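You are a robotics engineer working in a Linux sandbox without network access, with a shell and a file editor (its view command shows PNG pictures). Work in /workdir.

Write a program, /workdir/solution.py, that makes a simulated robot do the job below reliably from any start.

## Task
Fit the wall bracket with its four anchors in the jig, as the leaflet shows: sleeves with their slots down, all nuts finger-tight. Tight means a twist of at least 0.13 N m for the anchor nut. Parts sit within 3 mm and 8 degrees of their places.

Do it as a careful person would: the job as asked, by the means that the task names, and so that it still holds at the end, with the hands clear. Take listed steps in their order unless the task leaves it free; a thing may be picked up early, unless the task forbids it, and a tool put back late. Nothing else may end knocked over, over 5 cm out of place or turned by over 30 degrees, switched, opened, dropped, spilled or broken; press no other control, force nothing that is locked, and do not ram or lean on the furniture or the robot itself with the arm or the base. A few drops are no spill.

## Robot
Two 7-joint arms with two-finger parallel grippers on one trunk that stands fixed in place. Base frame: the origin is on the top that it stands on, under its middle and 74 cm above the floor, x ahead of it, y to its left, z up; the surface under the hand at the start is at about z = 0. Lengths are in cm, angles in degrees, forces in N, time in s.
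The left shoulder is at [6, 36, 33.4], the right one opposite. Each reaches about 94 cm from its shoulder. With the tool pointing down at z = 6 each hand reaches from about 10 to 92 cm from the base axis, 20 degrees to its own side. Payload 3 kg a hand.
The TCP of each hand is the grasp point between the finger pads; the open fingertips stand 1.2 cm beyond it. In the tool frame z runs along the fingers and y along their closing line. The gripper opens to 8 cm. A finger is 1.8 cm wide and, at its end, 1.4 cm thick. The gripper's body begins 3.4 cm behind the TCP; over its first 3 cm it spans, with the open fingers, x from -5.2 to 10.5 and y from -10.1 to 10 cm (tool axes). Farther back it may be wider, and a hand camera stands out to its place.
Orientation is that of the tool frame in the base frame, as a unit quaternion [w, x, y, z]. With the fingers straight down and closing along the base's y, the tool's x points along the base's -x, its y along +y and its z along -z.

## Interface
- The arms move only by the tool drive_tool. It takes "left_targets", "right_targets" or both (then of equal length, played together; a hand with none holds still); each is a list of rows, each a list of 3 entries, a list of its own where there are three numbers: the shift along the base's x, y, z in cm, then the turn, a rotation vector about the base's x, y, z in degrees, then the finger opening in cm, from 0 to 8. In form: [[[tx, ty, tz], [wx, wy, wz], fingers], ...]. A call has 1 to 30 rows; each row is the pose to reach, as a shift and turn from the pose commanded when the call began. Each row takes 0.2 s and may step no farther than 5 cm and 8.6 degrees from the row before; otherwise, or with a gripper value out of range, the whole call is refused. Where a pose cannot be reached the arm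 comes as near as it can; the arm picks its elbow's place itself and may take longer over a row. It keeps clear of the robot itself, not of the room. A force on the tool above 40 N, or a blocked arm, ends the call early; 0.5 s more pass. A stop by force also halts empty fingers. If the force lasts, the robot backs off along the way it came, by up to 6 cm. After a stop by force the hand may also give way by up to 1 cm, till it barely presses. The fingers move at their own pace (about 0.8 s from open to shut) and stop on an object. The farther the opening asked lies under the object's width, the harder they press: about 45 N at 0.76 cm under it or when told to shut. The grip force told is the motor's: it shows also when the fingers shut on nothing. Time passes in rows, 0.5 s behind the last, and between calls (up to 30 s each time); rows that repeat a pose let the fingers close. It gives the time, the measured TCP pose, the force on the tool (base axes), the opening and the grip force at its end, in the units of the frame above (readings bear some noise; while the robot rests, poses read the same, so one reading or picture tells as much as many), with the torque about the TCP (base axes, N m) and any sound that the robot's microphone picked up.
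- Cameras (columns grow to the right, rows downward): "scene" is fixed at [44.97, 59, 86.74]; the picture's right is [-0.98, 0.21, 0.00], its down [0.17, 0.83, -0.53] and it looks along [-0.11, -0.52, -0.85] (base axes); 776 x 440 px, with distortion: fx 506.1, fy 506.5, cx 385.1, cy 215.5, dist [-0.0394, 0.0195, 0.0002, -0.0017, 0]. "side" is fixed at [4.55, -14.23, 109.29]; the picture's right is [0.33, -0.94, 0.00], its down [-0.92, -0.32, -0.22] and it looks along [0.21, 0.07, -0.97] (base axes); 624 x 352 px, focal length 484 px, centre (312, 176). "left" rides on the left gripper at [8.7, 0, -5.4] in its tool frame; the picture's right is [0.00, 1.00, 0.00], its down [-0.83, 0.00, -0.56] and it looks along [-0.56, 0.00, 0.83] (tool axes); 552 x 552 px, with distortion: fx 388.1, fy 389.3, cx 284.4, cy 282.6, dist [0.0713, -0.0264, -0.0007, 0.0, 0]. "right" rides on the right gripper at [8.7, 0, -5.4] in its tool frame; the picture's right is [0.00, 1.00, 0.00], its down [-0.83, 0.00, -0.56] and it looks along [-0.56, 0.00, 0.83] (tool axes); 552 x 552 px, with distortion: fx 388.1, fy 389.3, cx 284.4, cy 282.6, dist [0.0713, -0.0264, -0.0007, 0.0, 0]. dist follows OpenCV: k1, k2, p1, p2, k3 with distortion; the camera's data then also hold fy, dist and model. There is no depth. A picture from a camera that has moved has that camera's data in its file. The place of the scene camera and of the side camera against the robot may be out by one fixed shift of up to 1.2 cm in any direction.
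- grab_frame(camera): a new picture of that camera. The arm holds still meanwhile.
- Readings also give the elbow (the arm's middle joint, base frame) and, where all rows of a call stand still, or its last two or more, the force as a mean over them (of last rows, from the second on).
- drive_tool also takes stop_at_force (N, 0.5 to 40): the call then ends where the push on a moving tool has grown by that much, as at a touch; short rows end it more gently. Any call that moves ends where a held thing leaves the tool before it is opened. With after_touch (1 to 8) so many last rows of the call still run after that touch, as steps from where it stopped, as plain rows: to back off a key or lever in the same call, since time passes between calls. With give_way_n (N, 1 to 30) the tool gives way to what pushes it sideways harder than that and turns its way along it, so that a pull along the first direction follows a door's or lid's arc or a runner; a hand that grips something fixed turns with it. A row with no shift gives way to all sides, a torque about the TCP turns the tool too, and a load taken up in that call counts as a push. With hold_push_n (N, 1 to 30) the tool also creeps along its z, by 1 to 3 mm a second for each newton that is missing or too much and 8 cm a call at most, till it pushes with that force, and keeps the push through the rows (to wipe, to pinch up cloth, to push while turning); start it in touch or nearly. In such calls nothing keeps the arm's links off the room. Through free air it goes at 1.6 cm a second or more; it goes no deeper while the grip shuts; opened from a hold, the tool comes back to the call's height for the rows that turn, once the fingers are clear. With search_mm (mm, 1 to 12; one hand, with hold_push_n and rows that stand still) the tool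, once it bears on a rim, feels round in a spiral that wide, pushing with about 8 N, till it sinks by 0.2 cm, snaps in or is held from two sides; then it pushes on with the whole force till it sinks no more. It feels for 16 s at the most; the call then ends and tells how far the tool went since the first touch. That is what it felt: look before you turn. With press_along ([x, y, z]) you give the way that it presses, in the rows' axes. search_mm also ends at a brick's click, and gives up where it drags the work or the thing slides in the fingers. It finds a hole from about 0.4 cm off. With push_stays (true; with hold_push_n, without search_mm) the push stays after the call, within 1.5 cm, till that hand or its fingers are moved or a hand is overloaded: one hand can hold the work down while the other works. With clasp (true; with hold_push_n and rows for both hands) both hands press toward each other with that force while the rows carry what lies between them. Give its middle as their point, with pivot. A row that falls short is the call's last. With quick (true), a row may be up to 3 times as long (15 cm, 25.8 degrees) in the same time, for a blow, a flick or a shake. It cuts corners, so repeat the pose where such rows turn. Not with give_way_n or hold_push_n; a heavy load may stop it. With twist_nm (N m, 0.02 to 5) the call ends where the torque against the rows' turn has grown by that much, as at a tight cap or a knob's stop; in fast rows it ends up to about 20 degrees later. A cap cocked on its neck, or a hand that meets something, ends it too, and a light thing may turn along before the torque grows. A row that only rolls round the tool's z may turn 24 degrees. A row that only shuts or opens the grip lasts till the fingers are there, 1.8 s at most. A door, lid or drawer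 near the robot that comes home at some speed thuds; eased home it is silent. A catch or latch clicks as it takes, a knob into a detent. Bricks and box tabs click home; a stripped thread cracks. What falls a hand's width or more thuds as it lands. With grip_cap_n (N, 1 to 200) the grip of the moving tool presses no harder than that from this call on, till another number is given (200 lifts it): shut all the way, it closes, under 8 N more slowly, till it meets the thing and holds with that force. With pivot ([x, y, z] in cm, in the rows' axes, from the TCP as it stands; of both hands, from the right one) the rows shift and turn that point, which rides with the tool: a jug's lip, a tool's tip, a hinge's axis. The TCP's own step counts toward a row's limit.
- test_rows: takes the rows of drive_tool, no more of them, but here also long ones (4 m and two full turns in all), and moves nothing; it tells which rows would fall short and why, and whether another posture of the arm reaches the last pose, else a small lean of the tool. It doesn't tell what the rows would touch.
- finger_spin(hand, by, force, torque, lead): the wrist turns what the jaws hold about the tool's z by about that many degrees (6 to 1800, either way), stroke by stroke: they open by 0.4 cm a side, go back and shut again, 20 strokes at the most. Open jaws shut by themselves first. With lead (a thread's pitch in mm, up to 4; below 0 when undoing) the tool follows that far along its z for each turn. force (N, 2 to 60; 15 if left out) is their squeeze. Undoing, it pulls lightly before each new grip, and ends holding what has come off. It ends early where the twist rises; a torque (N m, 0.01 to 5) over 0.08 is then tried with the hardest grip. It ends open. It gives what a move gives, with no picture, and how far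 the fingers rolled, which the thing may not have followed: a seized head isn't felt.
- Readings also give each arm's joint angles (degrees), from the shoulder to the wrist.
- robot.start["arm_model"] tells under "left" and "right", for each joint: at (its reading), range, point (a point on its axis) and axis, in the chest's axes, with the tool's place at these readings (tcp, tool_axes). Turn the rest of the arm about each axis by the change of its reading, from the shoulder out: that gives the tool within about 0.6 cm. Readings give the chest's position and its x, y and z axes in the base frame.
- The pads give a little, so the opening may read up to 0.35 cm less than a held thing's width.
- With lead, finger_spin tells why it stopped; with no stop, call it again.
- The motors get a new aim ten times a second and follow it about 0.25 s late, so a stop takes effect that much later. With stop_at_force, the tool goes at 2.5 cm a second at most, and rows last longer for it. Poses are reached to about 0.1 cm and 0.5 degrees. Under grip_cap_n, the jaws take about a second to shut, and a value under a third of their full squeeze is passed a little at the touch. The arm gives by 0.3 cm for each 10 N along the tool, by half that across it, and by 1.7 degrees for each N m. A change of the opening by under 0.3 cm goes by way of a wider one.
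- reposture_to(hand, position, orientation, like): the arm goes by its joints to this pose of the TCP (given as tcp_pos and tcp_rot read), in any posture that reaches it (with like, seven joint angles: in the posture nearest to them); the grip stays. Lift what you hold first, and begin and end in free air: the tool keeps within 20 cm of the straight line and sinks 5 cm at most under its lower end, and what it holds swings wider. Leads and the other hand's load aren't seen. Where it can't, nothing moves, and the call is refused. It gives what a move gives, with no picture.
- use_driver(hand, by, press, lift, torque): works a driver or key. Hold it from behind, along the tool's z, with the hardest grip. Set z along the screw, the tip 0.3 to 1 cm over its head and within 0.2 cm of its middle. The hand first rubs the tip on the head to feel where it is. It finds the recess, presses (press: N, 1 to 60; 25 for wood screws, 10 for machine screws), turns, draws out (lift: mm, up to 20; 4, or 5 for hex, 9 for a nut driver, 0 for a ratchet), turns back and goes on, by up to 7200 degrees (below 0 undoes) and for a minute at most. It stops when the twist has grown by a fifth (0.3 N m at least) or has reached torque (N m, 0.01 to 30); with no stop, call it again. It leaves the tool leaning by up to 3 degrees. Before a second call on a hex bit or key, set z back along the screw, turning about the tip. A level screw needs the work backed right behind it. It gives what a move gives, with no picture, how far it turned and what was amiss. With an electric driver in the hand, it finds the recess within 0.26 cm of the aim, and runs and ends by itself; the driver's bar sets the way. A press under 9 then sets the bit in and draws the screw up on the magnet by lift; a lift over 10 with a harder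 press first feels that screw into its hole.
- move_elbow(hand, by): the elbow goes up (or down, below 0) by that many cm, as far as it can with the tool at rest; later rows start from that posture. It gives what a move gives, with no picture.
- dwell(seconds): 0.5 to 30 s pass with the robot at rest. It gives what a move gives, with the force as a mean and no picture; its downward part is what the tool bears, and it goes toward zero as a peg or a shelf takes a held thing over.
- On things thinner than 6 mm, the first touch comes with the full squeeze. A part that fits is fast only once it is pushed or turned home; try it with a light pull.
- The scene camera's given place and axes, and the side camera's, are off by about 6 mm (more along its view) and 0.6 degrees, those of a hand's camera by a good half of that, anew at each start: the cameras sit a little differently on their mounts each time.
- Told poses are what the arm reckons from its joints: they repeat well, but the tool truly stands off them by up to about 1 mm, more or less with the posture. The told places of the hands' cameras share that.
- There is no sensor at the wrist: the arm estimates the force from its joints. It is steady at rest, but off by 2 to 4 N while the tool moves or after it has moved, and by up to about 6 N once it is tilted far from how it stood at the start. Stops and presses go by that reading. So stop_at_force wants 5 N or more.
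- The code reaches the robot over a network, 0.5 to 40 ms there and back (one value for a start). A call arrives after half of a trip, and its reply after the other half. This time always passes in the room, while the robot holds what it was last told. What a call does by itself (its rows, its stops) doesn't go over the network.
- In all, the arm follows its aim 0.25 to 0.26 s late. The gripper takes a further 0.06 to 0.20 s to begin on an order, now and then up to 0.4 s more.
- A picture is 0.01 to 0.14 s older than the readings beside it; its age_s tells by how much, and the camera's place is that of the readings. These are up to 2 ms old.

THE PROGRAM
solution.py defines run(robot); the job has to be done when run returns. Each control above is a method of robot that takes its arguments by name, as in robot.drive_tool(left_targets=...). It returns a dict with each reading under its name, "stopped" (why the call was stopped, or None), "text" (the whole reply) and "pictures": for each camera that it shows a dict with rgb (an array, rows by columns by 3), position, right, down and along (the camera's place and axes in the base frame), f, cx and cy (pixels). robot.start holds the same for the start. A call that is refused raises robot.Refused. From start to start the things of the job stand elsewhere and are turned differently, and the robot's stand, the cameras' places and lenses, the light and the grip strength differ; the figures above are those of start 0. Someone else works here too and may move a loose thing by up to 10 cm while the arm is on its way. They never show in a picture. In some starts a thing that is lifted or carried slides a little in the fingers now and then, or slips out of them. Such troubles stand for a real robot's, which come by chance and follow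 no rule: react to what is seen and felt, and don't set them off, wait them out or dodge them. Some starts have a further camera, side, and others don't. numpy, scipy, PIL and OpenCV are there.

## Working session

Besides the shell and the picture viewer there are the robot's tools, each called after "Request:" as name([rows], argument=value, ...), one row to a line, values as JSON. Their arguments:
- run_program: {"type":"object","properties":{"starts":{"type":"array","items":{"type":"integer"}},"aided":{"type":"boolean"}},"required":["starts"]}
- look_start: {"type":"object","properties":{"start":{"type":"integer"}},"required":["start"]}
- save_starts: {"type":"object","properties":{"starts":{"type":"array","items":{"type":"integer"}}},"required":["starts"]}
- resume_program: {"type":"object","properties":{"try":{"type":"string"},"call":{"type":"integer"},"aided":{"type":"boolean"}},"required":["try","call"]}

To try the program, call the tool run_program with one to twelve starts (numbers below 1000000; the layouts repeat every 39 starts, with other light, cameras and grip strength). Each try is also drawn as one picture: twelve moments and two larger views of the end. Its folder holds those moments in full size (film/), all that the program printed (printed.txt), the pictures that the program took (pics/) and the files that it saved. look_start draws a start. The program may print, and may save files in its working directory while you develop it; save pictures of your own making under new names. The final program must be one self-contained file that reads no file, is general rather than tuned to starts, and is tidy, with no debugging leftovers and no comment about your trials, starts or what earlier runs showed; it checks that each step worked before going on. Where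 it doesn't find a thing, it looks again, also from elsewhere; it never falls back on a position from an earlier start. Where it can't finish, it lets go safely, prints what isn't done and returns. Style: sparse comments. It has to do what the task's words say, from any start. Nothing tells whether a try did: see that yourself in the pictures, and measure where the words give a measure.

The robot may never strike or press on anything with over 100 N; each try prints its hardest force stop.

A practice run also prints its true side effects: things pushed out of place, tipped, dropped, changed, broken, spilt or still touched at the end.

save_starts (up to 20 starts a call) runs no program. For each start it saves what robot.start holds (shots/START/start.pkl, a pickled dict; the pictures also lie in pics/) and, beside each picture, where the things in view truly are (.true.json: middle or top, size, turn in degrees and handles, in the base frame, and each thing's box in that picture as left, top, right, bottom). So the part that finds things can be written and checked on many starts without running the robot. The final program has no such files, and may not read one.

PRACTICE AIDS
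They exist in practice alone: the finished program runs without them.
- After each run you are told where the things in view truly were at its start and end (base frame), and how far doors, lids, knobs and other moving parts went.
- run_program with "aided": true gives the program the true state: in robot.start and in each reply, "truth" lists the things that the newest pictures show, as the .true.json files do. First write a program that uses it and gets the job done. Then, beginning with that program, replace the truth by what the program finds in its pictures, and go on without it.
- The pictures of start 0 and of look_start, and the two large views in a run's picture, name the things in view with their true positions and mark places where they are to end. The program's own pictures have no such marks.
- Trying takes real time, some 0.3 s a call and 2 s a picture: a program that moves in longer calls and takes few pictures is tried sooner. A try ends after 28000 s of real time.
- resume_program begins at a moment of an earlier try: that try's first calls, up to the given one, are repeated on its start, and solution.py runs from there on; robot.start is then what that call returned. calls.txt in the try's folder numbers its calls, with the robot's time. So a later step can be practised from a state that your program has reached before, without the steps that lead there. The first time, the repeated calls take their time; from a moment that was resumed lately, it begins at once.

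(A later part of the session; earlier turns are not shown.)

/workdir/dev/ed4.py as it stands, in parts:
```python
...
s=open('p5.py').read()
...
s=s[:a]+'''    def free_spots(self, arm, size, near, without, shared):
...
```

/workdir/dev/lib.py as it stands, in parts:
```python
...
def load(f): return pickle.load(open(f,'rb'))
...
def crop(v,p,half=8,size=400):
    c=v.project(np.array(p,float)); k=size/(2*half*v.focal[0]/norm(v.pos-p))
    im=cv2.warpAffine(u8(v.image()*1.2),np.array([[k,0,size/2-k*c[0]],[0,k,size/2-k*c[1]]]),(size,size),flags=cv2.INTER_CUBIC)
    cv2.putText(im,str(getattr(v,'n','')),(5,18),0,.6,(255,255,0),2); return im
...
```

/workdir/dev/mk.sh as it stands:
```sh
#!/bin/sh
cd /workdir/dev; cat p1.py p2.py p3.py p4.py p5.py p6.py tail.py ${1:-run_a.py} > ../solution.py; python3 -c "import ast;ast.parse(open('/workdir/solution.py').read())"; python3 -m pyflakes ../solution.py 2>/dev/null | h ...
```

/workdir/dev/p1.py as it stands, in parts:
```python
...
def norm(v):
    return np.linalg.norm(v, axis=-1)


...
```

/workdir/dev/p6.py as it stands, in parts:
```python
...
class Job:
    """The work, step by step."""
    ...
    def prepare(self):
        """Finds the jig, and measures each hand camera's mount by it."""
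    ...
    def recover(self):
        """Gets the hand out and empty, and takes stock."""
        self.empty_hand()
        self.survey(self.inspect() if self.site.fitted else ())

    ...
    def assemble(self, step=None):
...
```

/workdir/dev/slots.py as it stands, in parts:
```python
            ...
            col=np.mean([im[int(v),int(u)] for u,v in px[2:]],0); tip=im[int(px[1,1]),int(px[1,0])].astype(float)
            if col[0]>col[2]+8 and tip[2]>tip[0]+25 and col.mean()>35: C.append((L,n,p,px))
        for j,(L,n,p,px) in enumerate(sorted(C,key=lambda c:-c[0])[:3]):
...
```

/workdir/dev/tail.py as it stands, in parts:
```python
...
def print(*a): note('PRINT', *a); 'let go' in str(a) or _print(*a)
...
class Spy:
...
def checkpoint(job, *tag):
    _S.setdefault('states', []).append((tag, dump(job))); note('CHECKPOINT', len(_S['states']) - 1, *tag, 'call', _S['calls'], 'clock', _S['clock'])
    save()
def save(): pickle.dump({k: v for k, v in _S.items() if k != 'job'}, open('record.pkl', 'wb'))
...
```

View /workdir/dev/v.png

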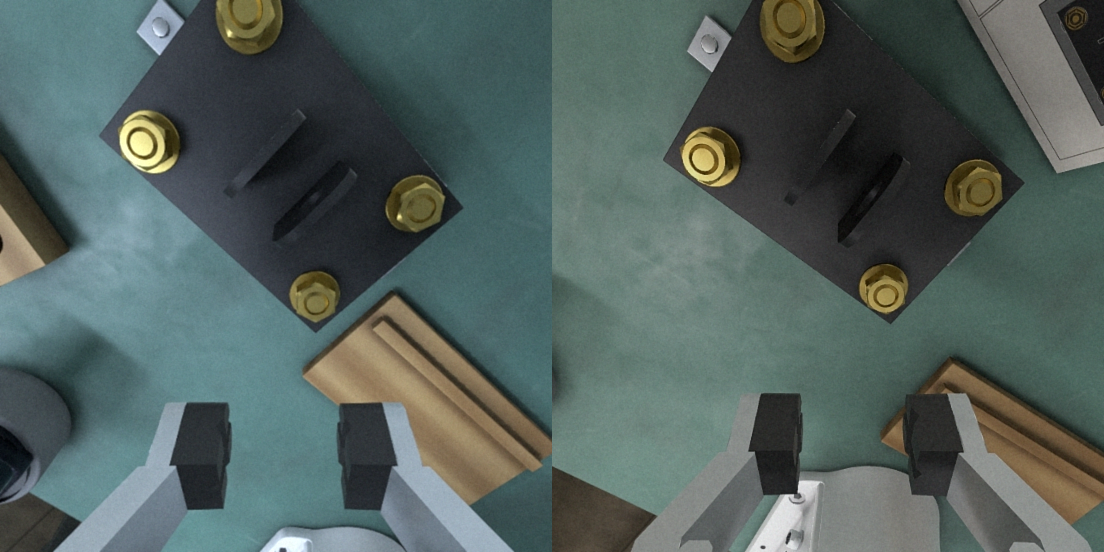

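View /workdir/dev/v0.png

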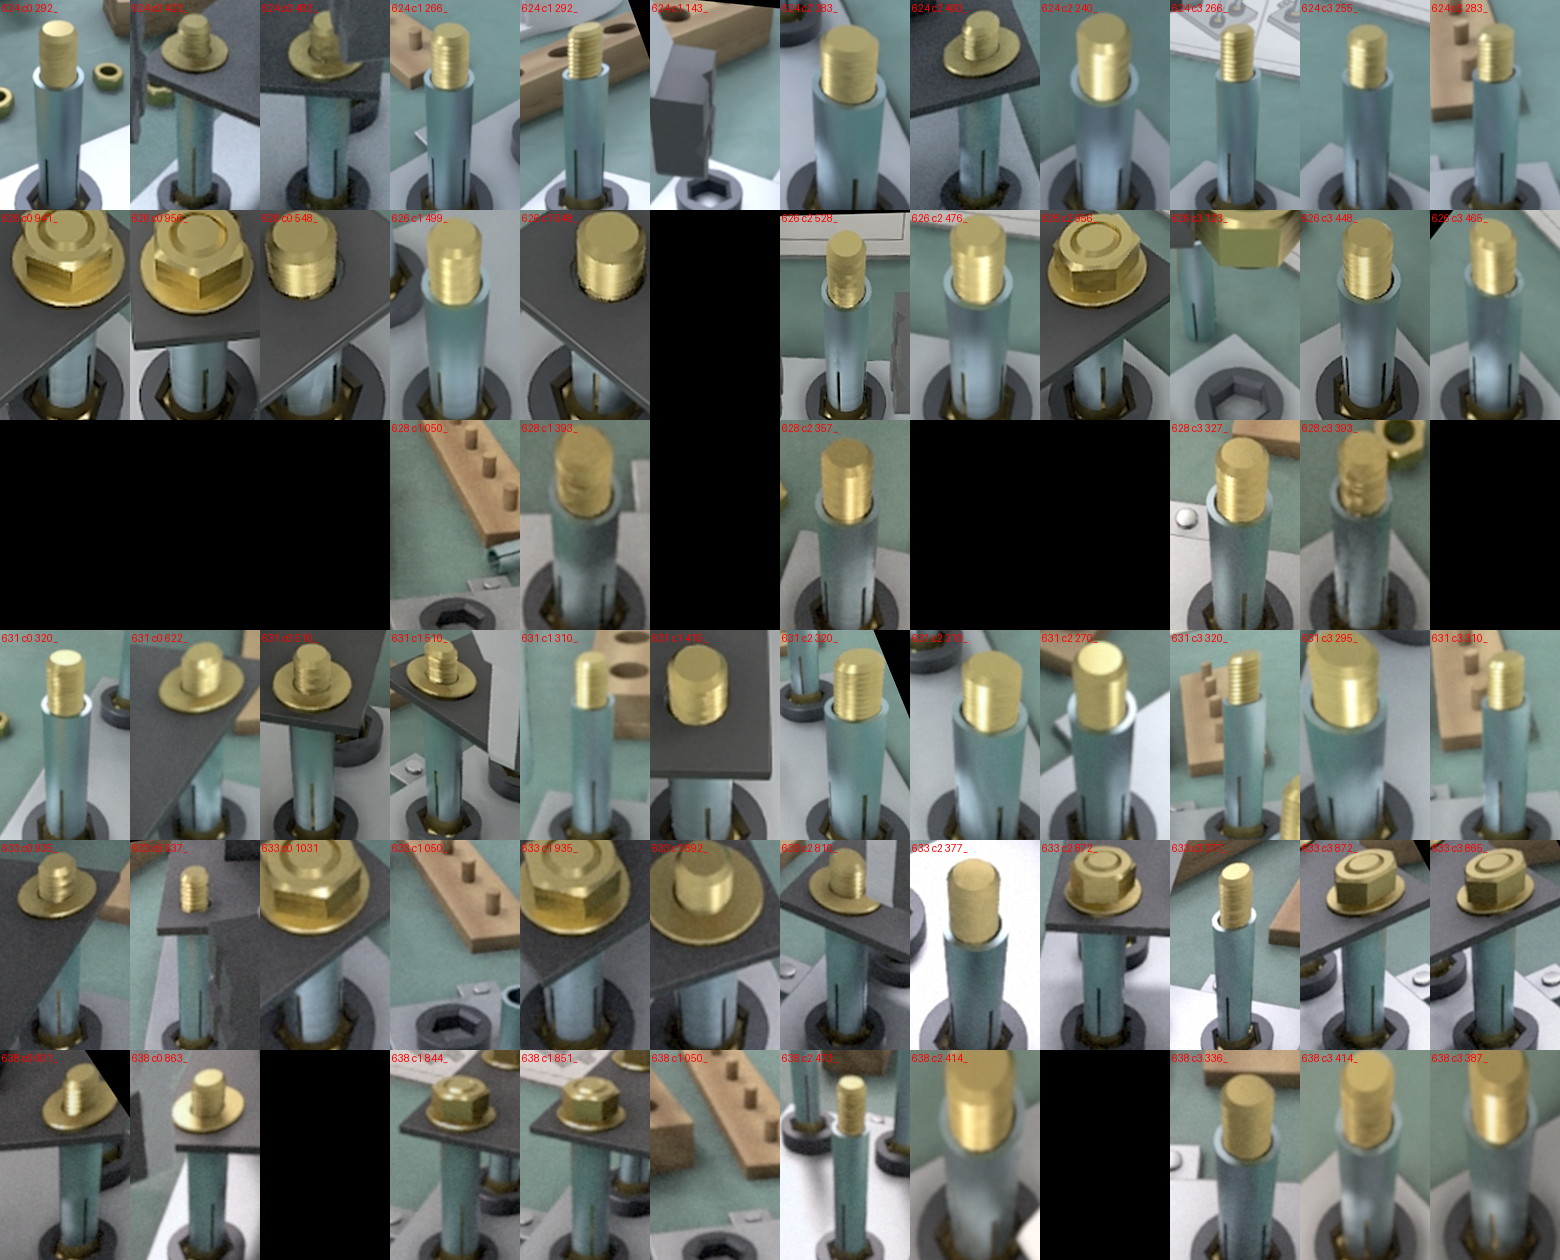

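View /workdir/dev/v1.png

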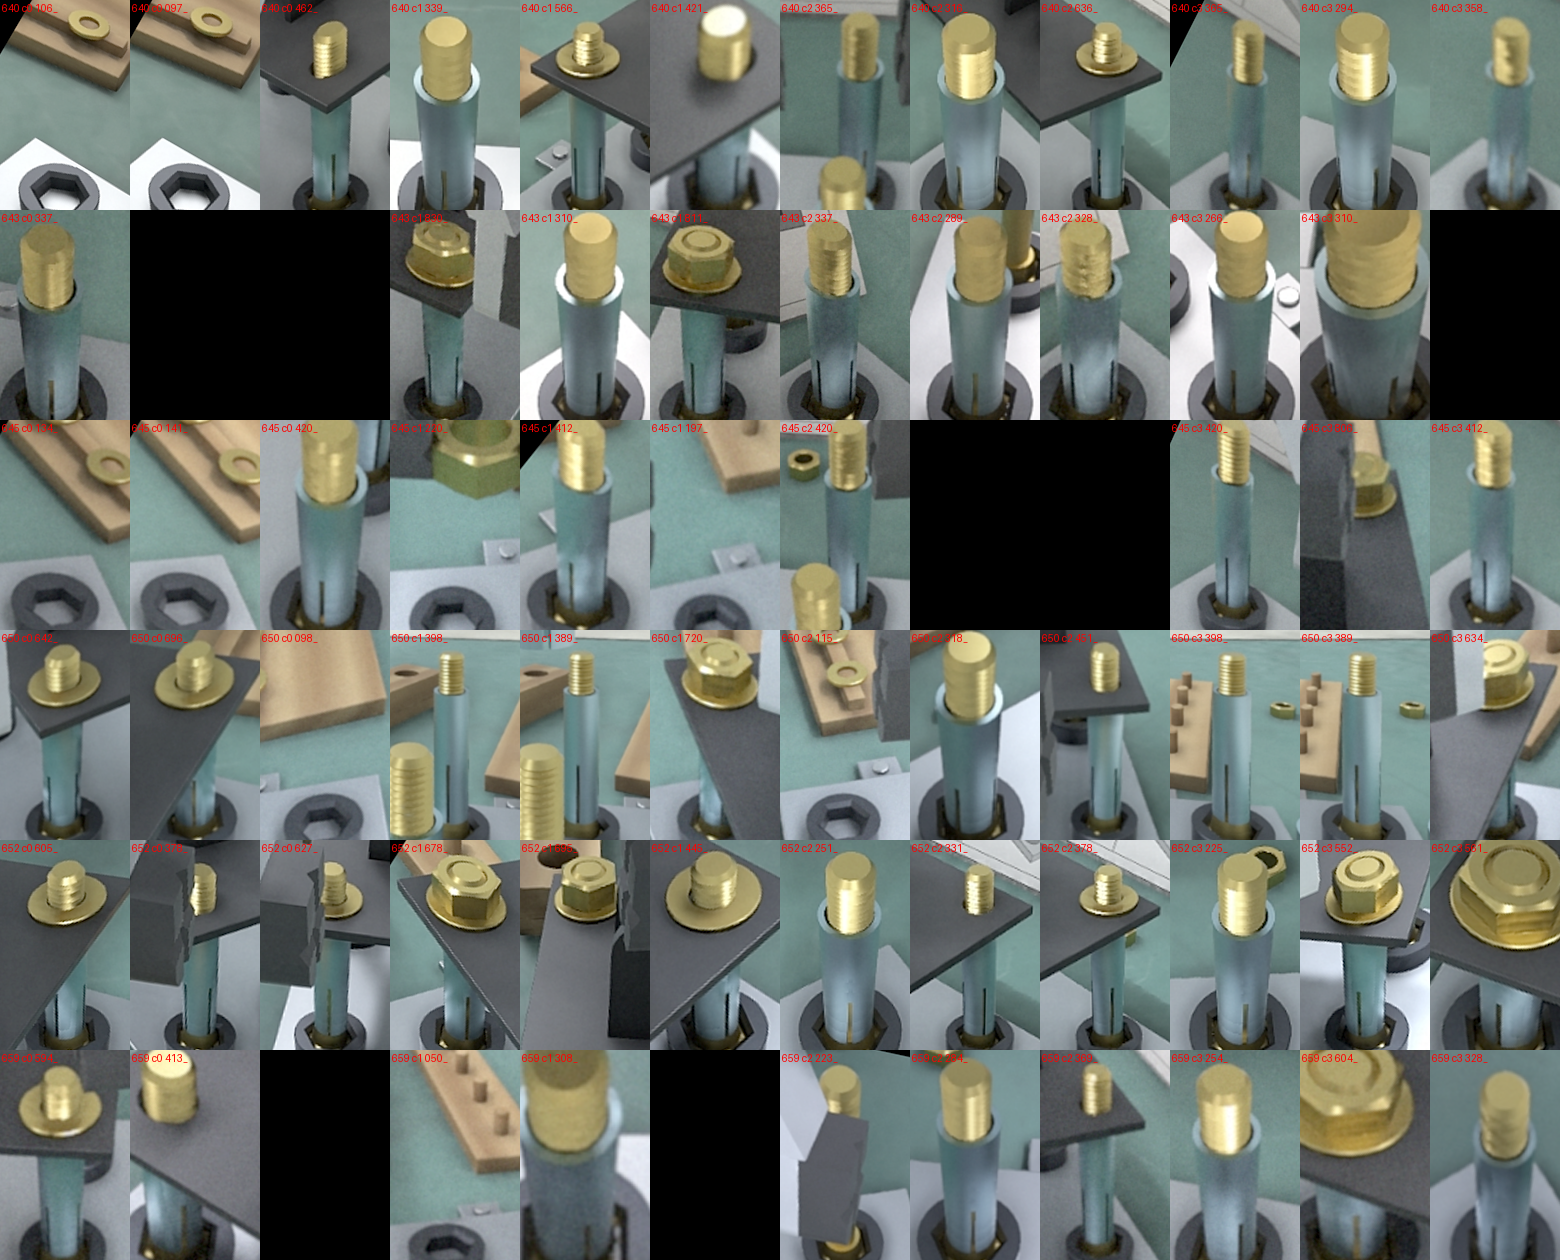

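```bash
cd /workdir/runs; sed -e 's/col\[0\]>col\[2\]+8 and/n>60 and col[0]>col[2]-2 and/' -e 's/L<45/L<30/' ../dev/slots.py > ../dev/slots2.py; python3 ../dev/slots2.py 027 "{624:(32,-2),626:(32,-2),628:(32,18),631:(27,3),633:(32,8),638:(32,18)}" 0; python3 -c "
from PIL import Image
Image.open('/workdir/dev/v0.png').crop((0,420,780,630)).resize((1560,420),Image.LANCZOS).save('/workdir/dev/v.png')"; cd ../dev; cat run_a.py; grep -n "SOCKET_RADIUS\|^NARROW\|NARROW" p?.py | cut -c1-200; cat p5.py | sed -n 1,300p
```

```text
def run(robot):
    job = _S['job'] = Job(Spy(robot))
    try:
        job.prepare(); job.assemble()
    except Exception:
        note(traceback.format_exc()); _print(traceback.format_exc()[-200:])
    checkpoint(job, 'end')
    job.leave()
    print('Not done: ' + '; '.join(job.undone()) if job.undone() else 'done')
p2.py:104:JIG_HALF, SOCKET_RADIUS, SOCKET_TOP = np.array([6.1, 8.88]), 1.84, 2.2
p2.py:196:    rings = [rim(SOCKET_RADIUS, DECK, SOCKET_TOP, eye, 1, 40, c) for c in CORNERS]
p4.py:26:                       + [pipe_points(r, [SOCKET_TOP], c, 20) for c in CORNERS for r in (1.3, SOCKET_RADIUS)])
p5.py:10:PAD, NARROW = np.array([0, 0, 0.3]), 0.7
p5.py:114:    return NARROW + (width + 1.8 * abs(np.sin(np.radians(skew)))) / np.cos(np.radians(skew)) - width
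p5.py:160:    return styles + [style._replace(cost=style.cost + 1.2, slack=NARROW) for style in styles if not style.skew]
p5.py:168:        style = Style(LAST_RESORT + 1, 15 + 43 * lean, [(yaw + 5 * a, 0) for yaw in range(0, 360, 10)], WIDTH[kind], NARROW, 0.8 * b)
p6.py:366:            arm.fingers(grip.width + NARROW)


KINDS = ('bolt', 'sleeve', 'bracket', 'washer', 'nut')
GRIP_AT = {'bolt': 8.3, 'sleeve': 4.9, 'bracket': 3.1, 'washer': 0.125, 'nut': 0.5}
WIDTH = {'bolt': 1.12, 'sleeve': 1.57, 'bracket': 3.22, 'washer': 2.5, 'nut': 1.86}
SYMMETRY = {'bolt': 60, 'sleeve': 20, 'bracket': 180, 'washer': 20, 'nut': 20}
RELEASE = {'bolt': DECK, 'sleeve': 4.0, 'bracket': SEAT['bracket'], 'washer': 9.9, 'nut': TIP - 0.1}
PITCHES = {0: 0.0, 10: 0.7, -10: 0.7, 20: 1.0, -20: 1.2, 30: 1.5, 40: 2.0, 48: 2.5, 56: 3.0, 65: 3.8}
AIMS = ((0, 0), (0, 0), (0.13, 0), (-0.13, 0), (0, 0.12), (0, -0.12))
PAD, NARROW = np.array([0, 0, 0.3]), 0.7
CRUISE, SINK, FAR_SIDE, MOST_FOLDED = 2.3, 3.5, 69.0, 168.0
LEAD, NUT_HOLD, NUT_GAP, PRIED = 0.175, 1.42, 2.7, 1.95
# A nut's corners pry the fingers apart at about 0.009 N m for each newton of the squeeze.
SPIN_GRIP, TIGHTENING_GRIPS = 5, (14, 32)


class Site:
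    """What stands where."""

    def __init__(self):
        self.jig, self.leaflet, self.boards = None, None, {}
        self.loose, self.fitted = [], {}
        self.lean = np.zeros((4, 3))

    def corners(self, kind):
        return [0] if kind == 'bracket' else range(4)

    def vacant(self, kind):
        return [corner for corner in self.corners(kind) if (kind, corner) not in self.fitted]

    def due(self):
        """The kind of part whose turn it is, or None when all are in."""
        return next((kind for kind in KINDS if self.vacant(kind)), None)

    def covers(self, kind, corner):
        """The fitted places that lie over this one."""
        return [(k, c) for k, c in self.fitted if KINDS.index(k) > KINDS.index(kind) and (c == corner or 'bracket' in (k, kind))]

    def fit(self, part, corner):
        seat = self.seat(part.kind, corner)
        self.fitted[part.kind, corner] = Part('nut', at_height(part.pos, seat.pos[2]), rz(part.yaw)) if part.kind == 'nut' else seat

    def seat(self, kind, corner, jig=None, z=None):
        """A part in its place in the jig, on the bolts as they were last seen to stand."""
        jig = self.jig if jig is None else jig
        sockets = placed(CORNERS, jig)
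        tips, yaw = sockets + self.lean * (kind != 'bolt'), jig[3] + 30 * (kind == 'bolt')
        if kind == 'bracket':
            arms, middle = sockets - sockets.mean(0), tips.mean(0)
            yaw += np.degrees(np.cross(arms, tips - middle)[:, 2].sum() / (arms ** 2).sum())
        else:
            middle = tips[corner]
        return Part(kind, at_height(middle, (SEAT[kind] if z is None else z) + jig[2]), rz(yaw))

    def assembly(self, before):
        """The parts that may be in the jig by the time that one of this kind has its turn."""
        return [self.seat(kind, corner) for kind in KINDS[:max(1, KINDS.index(before))] for corner in self.corners(kind)]

    def parts(self):
        return self.loose + list(self.fitted.values())

    def cloud(self, without=None, parts=None):
        """Points on everything that the hand has to keep clear of."""
        parts = self.parts() if parts is None else parts
        points = [placed(JIG_POINTS, self.jig), MAST_POINTS] + [board_points(*board) for board in self.boards.items()]
        points += [] if self.leaflet is None else [leaflet_points(self.leaflet)]
        return np.vstack(points + [solid(part) for part in parts if part is not without])

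    def height(self, R, gap, held=None):
        """The height of the TCP at which the hand and its load pass over all the work."""
        return max([TIP] + [solid(part)[:, 2].max() for part in self.parts() if part.top[2] > 5]) + CRUISE + lowest(R, gap, held)

    def floor(self, part):
        """The level that the fingertips have to stay above."""
        bottom = solid(part)[:, 2].min()
        if part.kind == 'washer' and RAIL - 0.3 < bottom < RAIL + 0.5:
            return bottom - (RAIL - DECK)
        if part.tilt > 8 and not part.lying:
            return max(bottom, 0)
        return min((0.0, DECK, RAIL, 3.2, SEAT['washer']), key=lambda z: abs(z - bottom))

    def on_jig(self, part):
        return within(solid(part), self.jig, JIG_HALF).any()


class Grip:
    """One way of taking a part: the tool's pose, and the way there from above."""

    def __init__(self, arm, part, p, R, style, q, cost):
        self.arm, self.part, self.p, self.R, self.q, self.cost = arm, part, p, R, q, cost
        self.style, self.width, self.gap = style, style.width, style.width + style.slack
        self.held, self.route = self.gripped(part, p, R), None

    def gripped(self, part, p, R):
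        """The part in the tool frame, once the closing fingers have turned it their way."""
        held = part.carried(-p @ R, R.T)
        if part.kind == 'washer' or abs(held.axis[1]) > 0.92:
            return held
        face = held.rot[:, 1] * held.rot[1, 1] if part.kind == 'bracket' else EY - held.axis * held.axis[1]
        swing = turn(unit(np.cross(face, EY)), np.degrees(np.arctan2(norm(face[::2]), face[1])))
        return held.carried(PAD - swing @ PAD, swing)


# Yaws come with costs of their own. Shift moves the grip along the level, lift upward, back along the fingers, down along the part.
# A pinch has the fingertips on the floor. With a skew, the fingers turn a lying part by that angle as they close.
# With a roll, one finger is lower than the other.
Style = namedtuple('Style', 'cost pitch yaws width slack shift lift back down skew roll pinch', defaults=(1.4, 0, 0, 0, 0, 0, 0, False))
LAST_RESORT = 40
LEANS = ((50, 0, 0), (42, 0, 0.7), (-25, 180, 2.0), (-12, 180, 2.5), (0, 180, 3.0), (0, 0, 4.0), (25, 0, 4.0), (25, 180, 4.0),
         (35, 0, 4.5), (38, 180, 5.0), (50, 180, 5.0), (60, 0, 5.5), (60, 180, 6.0))


def skew_slack(width, skew):
    return NARROW + (width + 1.8 * abs(np.sin(np.radians(skew)))) / np.cos(np.radians(skew)) - width


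def lying_styles(part):
    """Grips on a bolt or a sleeve that lies or leans; shallow and skew ones belong at its balance point."""
    width, balance_point = WIDTH[part.kind], 4 if part.kind == 'bolt' else 2
    downs = {down: 1.2 * abs(down - balance_point) for down in (0, 1, 2, 3, 4) + (5, 5.5) * (part.kind == 'bolt')}
    styles = [Style(cost + 0.6 * down, pitch, [(yaw, 0)], width, down=down) for pitch, yaw, cost in LEANS for down in downs]
    styles += [Style(3 + cost + off, pitch, [(yaw, 0)], width, down=down, lift=0.4, back=0.55)
               for pitch, yaw, cost in LEANS for down, off in downs.items()]
    for skew in (25, -25, 45, -45, 60, -60) if part.tilt > 80 else ():
        yaws, cost, slack = [(skew, 0), (skew + 180, 0)], 6 + abs(skew) / 10, skew_slack(width, skew)
        styles += [Style(cost + pitch / 25 + 3 * lift + downs[down], pitch, yaws, width, slack, down=down, lift=lift, skew=skew)
                   for pitch in (0, 22, 38, 52) for down in list(downs)[::2] for lift in (0, 0.35)]
    if part.kind == 'sleeve':
        styles += [Style(6 + pitch / 25 + lift, pitch, [(90, 0), (270, 0)], LENGTH['sleeve'], lift=lift)
                   for pitch in (0, 20, 35, 48, 60) for lift in (0, 0.4)]
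    return styles


def grip_styles(part, floor):
    width, both = WIDTH[part.kind], [(0, 0), (180, 0)]
    across = [(90, 0), (270, 0)]
    if part.kind == 'washer' and part.tilt > 20:
        styles = [Style(1 + cost, pitch, both, width, lift=lift) for pitch, cost in PITCHES.items() for lift in (0, 0.3)]
    elif part.lying and part.kind == 'nut':
        styles = [Style(cost + abs(shift), pitch, both, 2.1, shift=shift)
                  for pitch, cost in ((45, 0), (30, 0.5), (0, 1.5)) for shift in (0, -0.6, 0.6)]
        styles += [Style(5 + lift, 0, across, LENGTH['nut'], lift=lift) for lift in (0, DECK)]
    elif part.lying:
        styles = lying_styles(part)
    elif part.kind == 'nut':
        yaws = [(a, (0.3, 0.9, 0.6, 0, 0.6, 0.9)[a // 10 % 6]) for a in range(0, 360, 10)]
        styles = [Style(cost + 3 * abs(shift), pitch, yaws, width, shift=shift)
                  for pitch, cost in PITCHES.items() if pitch < 50 for shift in (0, -0.55, 0.55)]
        styles += [Style(4 + 3 * abs(shift), pitch, yaws, width, shift=shift, lift=0.3)
                   for pitch in (0, 20, 40, 44) for shift in (0, -0.55, 0.55, -0.85)]
    elif part.kind == 'washer':
        yaws = [(a, 0) for a in range(0, 360, 8)]
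        styles = [Style(1.2 + abs(pitch) / 5, pitch, yaws, width, lift=part.pos[2] - floor, pinch=True) for pitch in (0, 8, -8)]
        styles += [Style(4 + pitch / 10, pitch, yaws, width, shift=0.6, lift=part.pos[2] - floor, pinch=True) for pitch in (18, 30, 45)]
        styles += [Style(cost, pitch, yaws, width) for pitch, cost in PITCHES.items() if pitch < 50 and part.pos[2] > floor + 0.5]
    else:
        yaws = both if part.kind == 'bracket' else [(a, 0) for a in range(0, 360, 12)]
        styles = [Style(cost, pitch, yaws, width) for pitch, cost in PITCHES.items() if abs(pitch) != 10 or part.kind == 'bracket']
        styles += [style._replace(cost=style.cost + 0.9, back=0.65) for style in styles if style.pitch >= 30 and part.kind != 'bracket']
    return styles + [style._replace(cost=style.cost + 1.2, slack=NARROW) for style in styles if not style.skew]


def scattered_styles(part, floor):
    """A wide scatter of grips that hold just well enough to get a part out of a tight place."""
    styles, kind, level = [], part.kind, abs(part.axis[2]) < 0.17
    count = 0 if kind == 'bracket' or kind in RODS and not part.lying else 2000 if kind in RODS else 600 if part.tilt > 20 else 200
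    for lean, a, b, c, d, e in np.random.default_rng(0).uniform(-1, 1, (count, 6)):
        style = Style(LAST_RESORT + 1, 15 + 43 * lean, [(yaw + 5 * a, 0) for yaw in range(0, 360, 10)], WIDTH[kind], NARROW, 0.8 * b)
        depth = min(part.middle[2] - floor, 0.5)
        if part.lying and e > {'sleeve': 0.7, 'nut': 0}.get(kind, 1):
            style = style._replace(yaws=[(90 + 8 * a, 0), (270 + 8 * a, 0)], width=LENGTH[kind], slack=1.1, shift=0.4 * b)
        elif kind in RODS:
            skew, low = a * abs(a) ** 0.5 * (60 if level else 20), 1.8 if kind == 'bolt' else 0.0
            along, width = (0.3, 1.95) if kind == 'bolt' and e > 0.85 else (low + (LENGTH[kind] - low) * (b + 1) / 2, style.width)
            style = Style(style.cost + abs(skew) / 20 + abs(along - LENGTH[kind] / 2) / 2, style.pitch, [(skew, 0), (skew + 180, 0)],
                          width, skew_slack(width, skew), back=0.6 * max(d, 0) * (not level), down=GRIP_AT[kind] - along, skew=skew)
            depth = min((part.pos + along * part.axis)[2] - floor - 0.25, 0.55)
        elif part.tilt > 20:
            style = style._replace(yaws=[(20 * a, 0), (180 + 20 * a, 0)], width=max(style.width, 2.1), shift=0.5 * b)
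        elif kind == 'washer':
            style, depth = style._replace(shift=0.7 * np.sign(style.pitch) * abs(b), lift=part.pos[2] - floor, pinch=True), 0
        lift = max(d, 0) * 0.7 * depth
        roll = np.degrees(c * (depth - lift) / ((style.width + style.slack) / 2 + 1.4))
        styles.append(style._replace(cost=style.cost + 6 * lift + abs(roll) / 4, lift=style.lift + lift, roll=roll))
    return styles


def is_exact(part, style):
    """Whether a grip holds a part well enough to fit it without taking it anew."""
    if part.kind == 'nut':
        return not (style.pitch or style.lift or part.tilt > 4)
    if part.kind in RODS and part.lying:
        return not (style.skew or style.lift or style.width > 5) and abs((tool(part.yaw + style.yaws[0][0], style.pitch).T @ part.axis)[0]) < 0.8
    return True


def grip_point(part, R, style, floor):
    """Where the TCP is to be."""
    inside = np.array([0, 0, 0.85]) if part.kind in RINGS and part.tilt <= 20 else PAD + style.back * UP
    p = (part.middle if style.width > 5 else part.pos + part.axis * (GRIP_AT[part.kind] - style.down)) - R @ inside
    short = floor + style.lift + 0.15 + np.abs(R[2]) @ [0.9, (style.width + style.slack) / 2 + 1.4, 1.2] - p[2]
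    corner = np.clip(R[2, 0], -0.6, 0.6) * (short > 0 and part.kind == 'nut')
    return p + max(short, 0) * UP + unit(at_height(R[:, 0], 0)) * (style.shift + 0.7 * corner)


def at_rest(part):
    """How a part comes to rest that is let go of just over the table."""
    if abs(part.axis[2]) > (0.9 if part.kind in RODS else 0.55):
        return Part(part.kind, at_height(part.middle, 0), rz(heading(part.rot[:, 0])))
    return laid(part.kind, part.middle, heading(part.axis))


def samples(route, step=1.5):
    return np.vstack([route[:1]] + [np.linspace(a, b, int(norm(b - a) / step) + 2)[1:] for a, b in zip(route, route[1:])])


def hover(route):
    """The point of a grip's way from which the part is looked at closely."""
    return route[1] + unit(route[2] - route[1]) * max(0.3, 3.2 - norm(route[1] - route[0]))


def foremost(p, R, gap):
    return (p[:, :1] + R[:, 0] @ hand_corners(gap).T).max(1)


def has_room(cloud, part):
    """Whether a part can lie in its place without running into the cloud."""
    points = solid(part)
    cloud = cloud[(cloud[:, 2] > points[:, 2].min() + 0.3) & (cloud[:, 2] < points[:, 2].max() + 2.5)]
    return not len(cloud) or cKDTree(cloud[:, :2]).query(points[:, :2])[0].min() > 0.3


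def load_is_clear(cloud, held, p, R):
    """Whether a held part passes over the cloud at all these poses."""
    points = (solid(held)[::3] @ R.transpose(0, 2, 1) + p[:, None]).reshape(-1, 3)
    cloud = cloud[cloud[:, 2] > points[:, 2].min() - 0.2]
    return not len(cloud) or cKDTree(cloud * [1, 1, 0.7]).query(points * [1, 1, 0.7])[0].min() > 0.6


class Planner:
    """Chooses arms, grips and ways."""

    def __init__(self, site, arms):
        self.site, self.arms = site, arms
        self.failed, self.barred, self.shunned = [], [], []

    def rate(self, arm, p, R, gap, cloud, seed=None):
        q, cost = arm.rate(p, R, gap, cloud, seed)
        cost[foremost(p, R, gap) > FAR_SIDE] = np.inf
        for grips, near, alike in ((self.failed, 0.4, 2.5), (self.barred, 1.2, np.inf)):
            for grip in (grip for grip in grips if grip.arm is arm):
                cost += np.where(norm(p - grip.p) < 2, np.where(norm(rotvec(R @ grip.R.T)) < 14, alike, near), 0)
        return q, cost

    def grips(self, part, cloud, style):
        """The grips of one style that the hand has room for and an arm can reach."""
        start = part.yaw if part.kind in ('bracket', 'nut') else heading(part.axis) * (part.tilt > 20)
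        R = np.array([tool(start + yaw, style.pitch) for yaw, _ in style.yaws]) @ turn(EX, style.roll)
        p = np.array([grip_point(part, rotation, style, self.site.floor(part)) for rotation in R])
        roomy = np.nonzero(hand_room(cloud, p, R, style.width, 0.1) > 0)[0]
        for arm in self.arms if len(roomy) else ():
            for k, q, cost in zip(roomy, *self.rate(arm, p[roomy], R[roomy], style.width + style.slack, cloud)):
                cost += style.cost + style.yaws[k][1] + 0.4 * arm.parked + np.abs(q - arm.joints()).max() / 400
                grip = Grip(arm, part, p[k], R[k], style, q, cost)
                if np.isfinite(cost) and (not style.skew or abs(part.axis[2]) > 0.17 or has_room(cloud, grip.held.carried(p[k], R[k]))):
                    yield grip

    def way_up(self, grip, cloud):
        """Finds the grip's way between the part and the travelling height."""
        arm, part, p, R = grip.arm, grip.part, grip.p, grip.R
        lift = p + UP * (0.6 if part.lying or part.pos[2] < 0.6 else {'bolt': 2.6, 'sleeve': 1.9}.get(part.kind, 0.6))
        top, outward = self.site.height(R, grip.gap, grip.held), unit(at_height(p - arm.base, 0))
        crowd = np.vstack([cloud, solid(part)])
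        ways = [(way, 12) for way in (UP, -R[:, 2], unit(UP + outward), unit(UP + 2.2 * outward))]
        if grip.cost > LAST_RESORT:
            ways += [(unit(UP + slant * aside), length) for slant in (0.4, 1.2, 4) for length in (5, 12) for aside in around(8)]
        for way, length in ways:
            bend = lift + way * min(length, (top - lift[2]) / way[2])
            route = np.array([p, lift, bend, at_height(bend, top)])
            path = samples(route)
            turns = np.tile(R, (len(path), 1, 1))
            if arm.body_room(path, turns).min() <= 0 or any(hand_room(crowd, point[None], R[None], grip.gap, 0.1)[0] <= 0 for point in path):
                continue
            q, cost = self.rate(arm, path, turns, grip.gap, crowd, grip.q)
            aloft = path[:, 2] > lift[2] + 0.01
            if np.isfinite(cost).all() and (way[2] > 0.999 or load_is_clear(cloud, grip.held, path[aloft], turns[aloft])):
                grip.route, grip.q = route, q[-1]
                return True
        return False

    def best_grip(self, parts, usable=lambda grip: True, scenery=None, limit=LAST_RESORT, exact=False):
        """The cheapest grip on any of the parts that has a way up and is usable."""
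        choice = grip_styles if limit <= LAST_RESORT else scattered_styles
        styles = [(style, part) for part in parts for style in choice(part, self.site.floor(part))
                  if style.cost < limit and (not exact or is_exact(part, style))]
        styles.sort(key=lambda pair: pair[0].cost)
        clouds, waiting = {part: self.site.cloud(part, scenery) for part in parts}, []
        for (style, part), bound in zip(styles, [style.cost for style, _ in styles[1:]] + [limit]):
            waiting = sorted(waiting + list(self.grips(part, clouds[part], style)), key=lambda grip: grip.cost)
            while waiting and waiting[0].cost < min(bound + 0.4 * (bound > style.cost), limit):
```

View /workdir/dev/v.png

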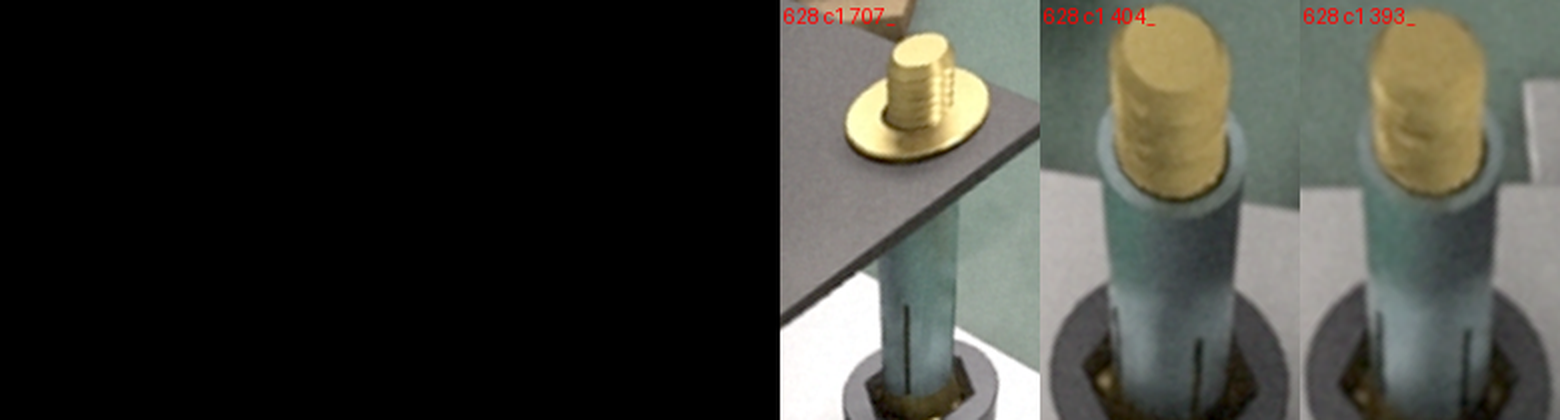

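```bash
cd /workdir/runs; cat > ../dev/one.py <<'E'
import sys,glob,json,numpy as np,cv2
from PIL import Image, ImageDraw
r='/workdir/runs/027_start628'; x,y=28.8,12.8
def proj(c,P):
    A=np.array([c['right'],c['down'],c['along']]); q=(np.array(P,float)-c['position'])@A.T
    K=np.array([[c['f'],0,c['cx']],[0,c['fy'],c['cy']],[0,0,1]])
    return cv2.projectPoints(q,np.zeros(3),np.zeros(3),K,np.array(c['dist'],float))[0][:,0],q[:,2]
P=[p for p in sorted(glob.glob(r+'/pics/*.png'),key=lambda s:int(s.split('/')[-1].split('_')[0])) if int(p.split('/')[-1].split('_')[0])>370]
W=Image.new('RGB',(10*156,2*250)); C=[]
for p in P:
    c=json.load(open(p[:-4]+'.json')); px,d=proj(c,[(x,y,2.8),(x,y,7)])
    if d.min()<5 or px.min()<5 or px.max()>547 or d.max()>45: continue
    C.append((np.linalg.norm(px[0]-px[1]),p,px))
for j,(L,p,px) in enumerate(sorted(C,key=lambda c:-c[0])[:20]):
    u=(px[0]-px[1])/L; s=L/110; m=(px[0]+px[1])/2; rgt=np.array([u[1],-u[0]])
    crop=cv2.warpAffine(cv2.imread(p),np.c_[rgt*s,u*s,m-rgt*s*78-u*s*150],(156,250),flags=cv2.INTER_CUBIC|cv2.WARP_INVERSE_MAP)
    im=Image.fromarray((255*(crop[...,::-1]/255.)**.7).astype(np.uint8)); ImageDraw.Draw(im).text((2,2),p.split('/')[-1][:4],fill='red'); W.paste(im,(j%10*156,j//10*250))
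W.save('/workdir/dev/v.png')
E
python3 ../dev/one.py; cd ../dev; cat > run_e.py <<'E'
def run(robot):
    job = _S['job'] = Job(Spy(robot)); recover = job.recover; n = [0]
    def recover2():
        n[0] += 1
        if n[0] > 1: raise KeyError('stop')
        recover()
    def install(corner): raise KeyError('clear')
    job.recover, job.install = recover2, install
    try:
        job.prepare(); job.assemble()
    except KeyError as e: print('END', e)
    checkpoint(job, 'end')
E
./mk.sh run_e.py
```

```text
(no output)
```

View /workdir/dev/v.png

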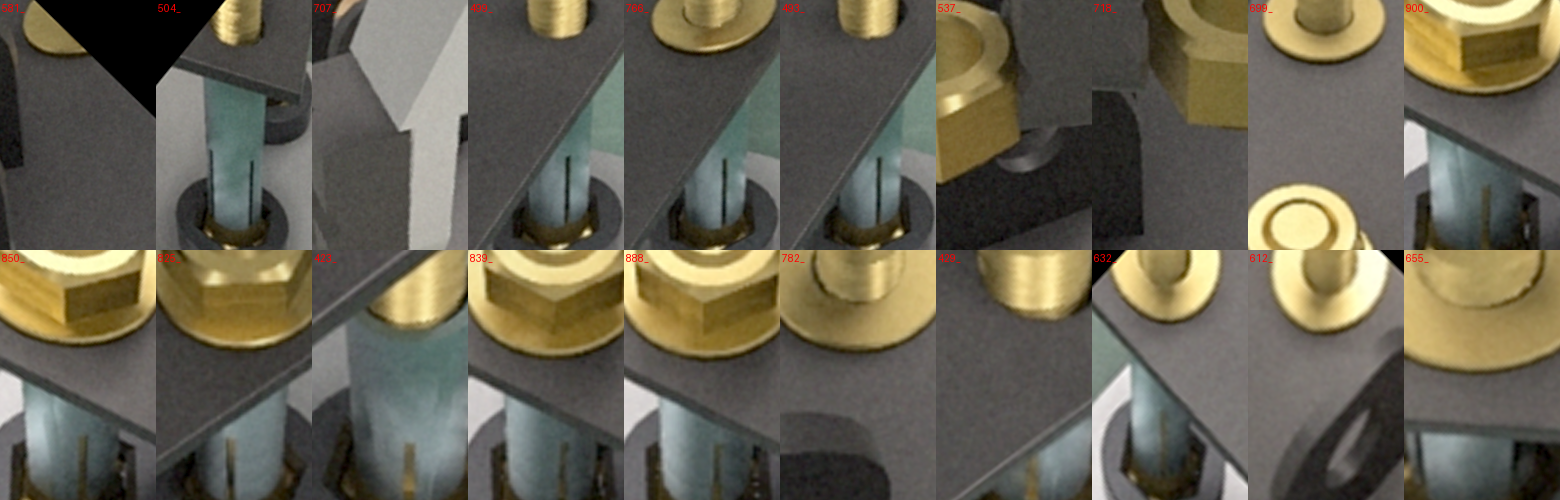

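Request:
run_program(starts=[626], aided=true)

```text
start 626: the program ran to its end; ended at 218 s after 143 calls; force stops 0; side effects: wb bolt2 is still touched; picture: runs/028_start626/film.png
truly, at the start (base frame, cm): wall bracket middle [39.9, -21.5, 2.3], turned -94.0 degrees; anchor bolt middle [18.1, 22.7, 5.9], turned -96.0 degrees; slotted sleeve middle [28.9, 10.5, 3.0], turned -85.0 degrees; anchor washer middle [30.1, -21.3, 2.1], turned -92.0 degrees; anchor bolt middle [17.2, 17.7, 5.9], turned -79.0 degrees; slotted sleeve middle [22.7, 38.3, 3.0], turned 61.0 degrees; anchor washer middle [29.9, -26.3, 2.1], turned -92.0 degrees; anchor bolt middle [16.4, 12.8, 5.9], turned -112.0 degrees; slotted sleeve middle [32.5, -5.8, 4.2], turned -48.0 degrees; anchor washer middle [29.7, -31.3, 2.1], turned -92.0 degrees; anchor bolt middle [15.5, 7.9, 5.9], turned -67.0 degrees; slotted sleeve middle [37.6, 9.0, 3.0], turned -51.0 degrees; anchor washer middle [29.5, -36.3, 2.1], turned -92.0 degrees; anchor nut middle [19.5, -14.1, 0.5], turned -160.0 degrees; anchor nut middle [31.6, 5.0, 1.7], turned -3.0 degrees; anchor nut middle [33.2, 0.5, 1.7], turned 168.0 degrees
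truly, at the end (base frame, cm): wall bracket middle [39.9, -21.5, 2.3], turned -94.0 degrees; anchor bolt middle [18.1, 22.7, 5.9], turned -96.0 degrees; slotted sleeve middle [28.9, 10.5, 3.0], turned -85.0 degrees; anchor washer middle [30.1, -21.3, 2.1], turned -92.0 degrees; anchor bolt middle [17.2, 17.7, 5.9], turned -79.0 degrees; slotted sleeve middle [22.7, 38.3, 3.0], turned 61.0 degrees; anchor washer middle [29.9, -26.3, 2.1], turned -92.0 degrees; anchor bolt middle [16.3, 12.7, 17.5], turned -112.0 degrees; slotted sleeve middle [44.0, 40.1, 3.0], turned 42.0 degrees; anchor washer middle [29.7, -31.3, 2.1], turned -92.0 degrees; anchor bolt middle [15.5, 7.9, 5.9], turned -67.0 degrees; slotted sleeve middle [37.6, 9.0, 3.0], turned -51.0 degrees; anchor washer middle [29.5, -36.3, 2.1], turned -92.0 degrees; anchor nut middle [19.5, -14.1, 0.5], turned -160.0 degrees; anchor nut middle [36.0, 44.0, 0.5], turned -14.0 degrees; anchor nut middle [52.0, 44.0, 0.5], turned -180.0 degrees
END 'clear'
```

```bash
cd /workdir/runs/028_start626; grep -n "^pick\|seen\|^survey\|^mount" log.txt | cut -c1-600; grep -n -A14 "^pick.*nut" log.txt | cut -c1-220 | sed -n 17,34p; cat ../../dev/st.py
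```

```text
23:mount left [32.01 -1.95  0.02  0.04] [ 0.06  0.    0.43 -0.42  0.43 -0.18] 0.780503956048333 8
41:mount right [32.   -1.92  0.05  0.  ] [-0.01 -0.17 -0.66 -0.06  0.06  0.04] 0.8273742475481223 7
74:survey [54.14 11.13  0.    4.  ] {'washers': array([ 27.29, -28.68,  -0.16,  -2.07]), 'pegs': array([35.56, 23.54, -0.15,  0.02]), 'rack': array([16.86, 15.32, -0.06, -9.72])} <bolt [15.6   7.92  5.85] y0 t0 s0.73> <bolt [16.44 12.87  5.83] y0 t0 s0.70> <bolt [18.12 22.69  5.84] y0 t0 s0.63> <bolt [17.28 17.8   5.84] y0 t0 s0.62> <bracket [ 40.01 -21.43   2.21] y176 t0 s0.58> <sleeve [28.98 10.56  3.02] y-0 t0 s0.75> <sleeve [32.54 -5.68  4.18] y-0 t0 s0.72> <sleeve [37.67  9.07  3.04] y-0 t0 s0.68> <sleeve [22.73 38.35  2.98] y-0 t0 s0.64> <nut [ 19.6  -14.1    0.46] y19 t0 s0.80> <nut [ 1
76:pick left <sleeve [32.54 -5.68  4.18] y-0 t0 s0.72> yaw 0 pitch 0 cost 0.19 [ 57.53   4.5    0.   137.99   0.    37.5   57.52]
82:  seen <sleeve [32.51 -5.7   4.19] y-1 t0 s0.69> [-0.03 -0.02  0.01]
86:  seen <sleeve [32.5  -5.71  4.19] y-1 t0 s0.71> [-0.04 -0.03  0.02]
104:pick left <nut [33.22  0.59  1.71] y47 t0 s0.71> yaw 47 pitch 0 cost 2.3 [ 52.45   3.16  -0.   147.73   0.    29.11  99.8 ]
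111:  seen <nut [33.17  0.57  1.71] y48 t0 s0.58> [-0.05 -0.03 -0.  ]
115:  seen <nut [33.16  0.56  1.69] y48 t0 s0.60> [-0.06 -0.03 -0.03]
135:pick left <nut [31.69  5.07  1.75] y-2 t0 s0.70> yaw 8 pitch 20 cost 3.93 [ 50.34   1.56  -4.86 146.89  22.53  46.12  35.44]
141:  seen <nut [31.59  5.05  1.74] y-2 t0 s0.64> [-0.1  -0.02 -0.  ]
145:  seen <nut [31.6   5.03  1.73] y-2 t0 s0.58> [-0.09 -0.04 -0.01]
164:pick right <bolt [16.44 12.87  5.83] y0 t0 s0.70> yaw -228 pitch 0 cost 0.6 [ 77.93   1.38  -0.   135.82  -0.    42.8  -54.07]
174:  seen <bolt [16.3  12.91  5.83] y-0 t0 s0.67> [-0.13  0.04 -0.  ]
178:  seen <bolt [16.3  12.92  5.85] y-0 t0 s0.66> [-0.13  0.05  0.02]
135:pick left <nut [31.69  5.07  1.75] y-2 t0 s0.70> yaw 8 pitch 20 cost 3.93 [ 50.34   1.56  -4.86 146.89  22.53  46.12  35.44]
136-  call left drive_tool 175.8 [33.8   6.4  16.28] 3.3 0.1 [-1.4, -1.4, -0.1] [ 21.9  -0.9  20.1 146.4  21.5  48.2  36.2] #111 247s ['head pan, tilt: [12.0, 68.9]']
137-  call left drive_tool 176.8 [31.74  5.14 14.41] 3.3 0.1 [-0.2, -0.7, 0.6] [ 23.6   1.6  21.7 147.1  21.7  45.7  36.1] #112 249s ['head pan, tilt: [12.0, 68.9]']
138-  test every row is in reach
139-    TRUTH nut [31.6, 5.0, 1.7] y-3 t0
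140-  call left grab_frame None [31.74  5.14 14.41] 3.3 0.1 [-0.2, -0.7, 0.6] [ 23.6   1.6  21.7 147.1  21.7  45.7  36.1] #114 251s 
141-  seen <nut [31.59  5.05  1.74] y-2 t0 s0.64> [-0.1  -0.02 -0.  ]
142-  call left drive_tool 178.2 [31.69  5.04  6.04] 3.3 0.0 [-0.6, 0.1, -1.2] [ 24.5  16.2  21.  146.5  19.7  32.   35.3] #115 252s ['head pan, tilt: [12.0, 68.9]']
143-    TRUTH nut [31.6, 5.0, 1.7] y-3 t0
144-  call left grab_frame None [31.69  5.04  6.04] 3.3 0.0 [-0.6, 0.1, -1.2] [ 24.5  16.2  21.  146.5  19.7  32.   35.3] #116 254s 
145-  seen <nut [31.6   5.03  1.73] y-2 t0 s0.58> [-0.09 -0.04 -0.01]
146-  call left drive_tool 179.4 [31.68  5.03  6.03] 2.59 0.0 [-0.2, -0.3, -1.2] [ 24.5  16.2  21.  146.5  19.7  32.   35.3] #117 255s ['head pan, tilt: [12.0, 68.9]']
147-  call left drive_tool 181.2 [31.59  5.05  3.34] 2.59 0.0 [-1.4, -1.2, -0.5] [ 25.4  21.1  20.  145.5  18.6  28.3  36. ] #118 256s ['head pan, tilt: [12.0, 68.9]']
148-  call left drive_tool 182.7 [31.71  5.07  2.86] 2.59 0.1 [-0.9, -1.1, -0.8] [ 25.1  22.   20.1 145.4  19.   27.2  35.2] #119 258s ['head pan, tilt: [12.0, 68.9]']
149-  call left drive_tool 183.6 [31.71  5.08  2.86] 2.02 34.4 [-0.8, -0.7, -0.1] [ 25.1  22.   20.1 145.4  19.   27.2  35.2] #120 259s ['head pan, tilt: [12.0, 68.9]']
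from mock import *
import re
lib.note=lambda *a:None
exec(re.search(r'def restore.*?(?=def checkpoint)',open('tail.py').read(),re.S).group(0))
def state(run,k):
    d=load(f'../runs/{run}/record.pkl')['states'][k][1]; m=Mock(); m.start.update(d['readings']); m.r.update({k:v for k,v in d['readings'].items() if k.startswith(HANDS)}); job=m.job=Job(m); restore(job,d); return job
def plan(job,marks=(),f='v.png',s=8):
    im=np.full((75*s,130*s,3),255,np.uint8); P=lambda p:(int((65+job.site.jig[1]-p[1])*s),int((70-p[0])*s))
    for p in job.site.cloud(): cv2.circle(im,P(p),1,(int(max(0,200-p[2]*30)),)*3,-1)
    for a in job.arms: cv2.circle(im,P(a.base),8*s,(0,0,255),1)
    for i,p in enumerate(marks): cv2.putText(im,str(i),P(p),0,.6,(255,0,0),2)
    cv2.imwrite(f,im)
```

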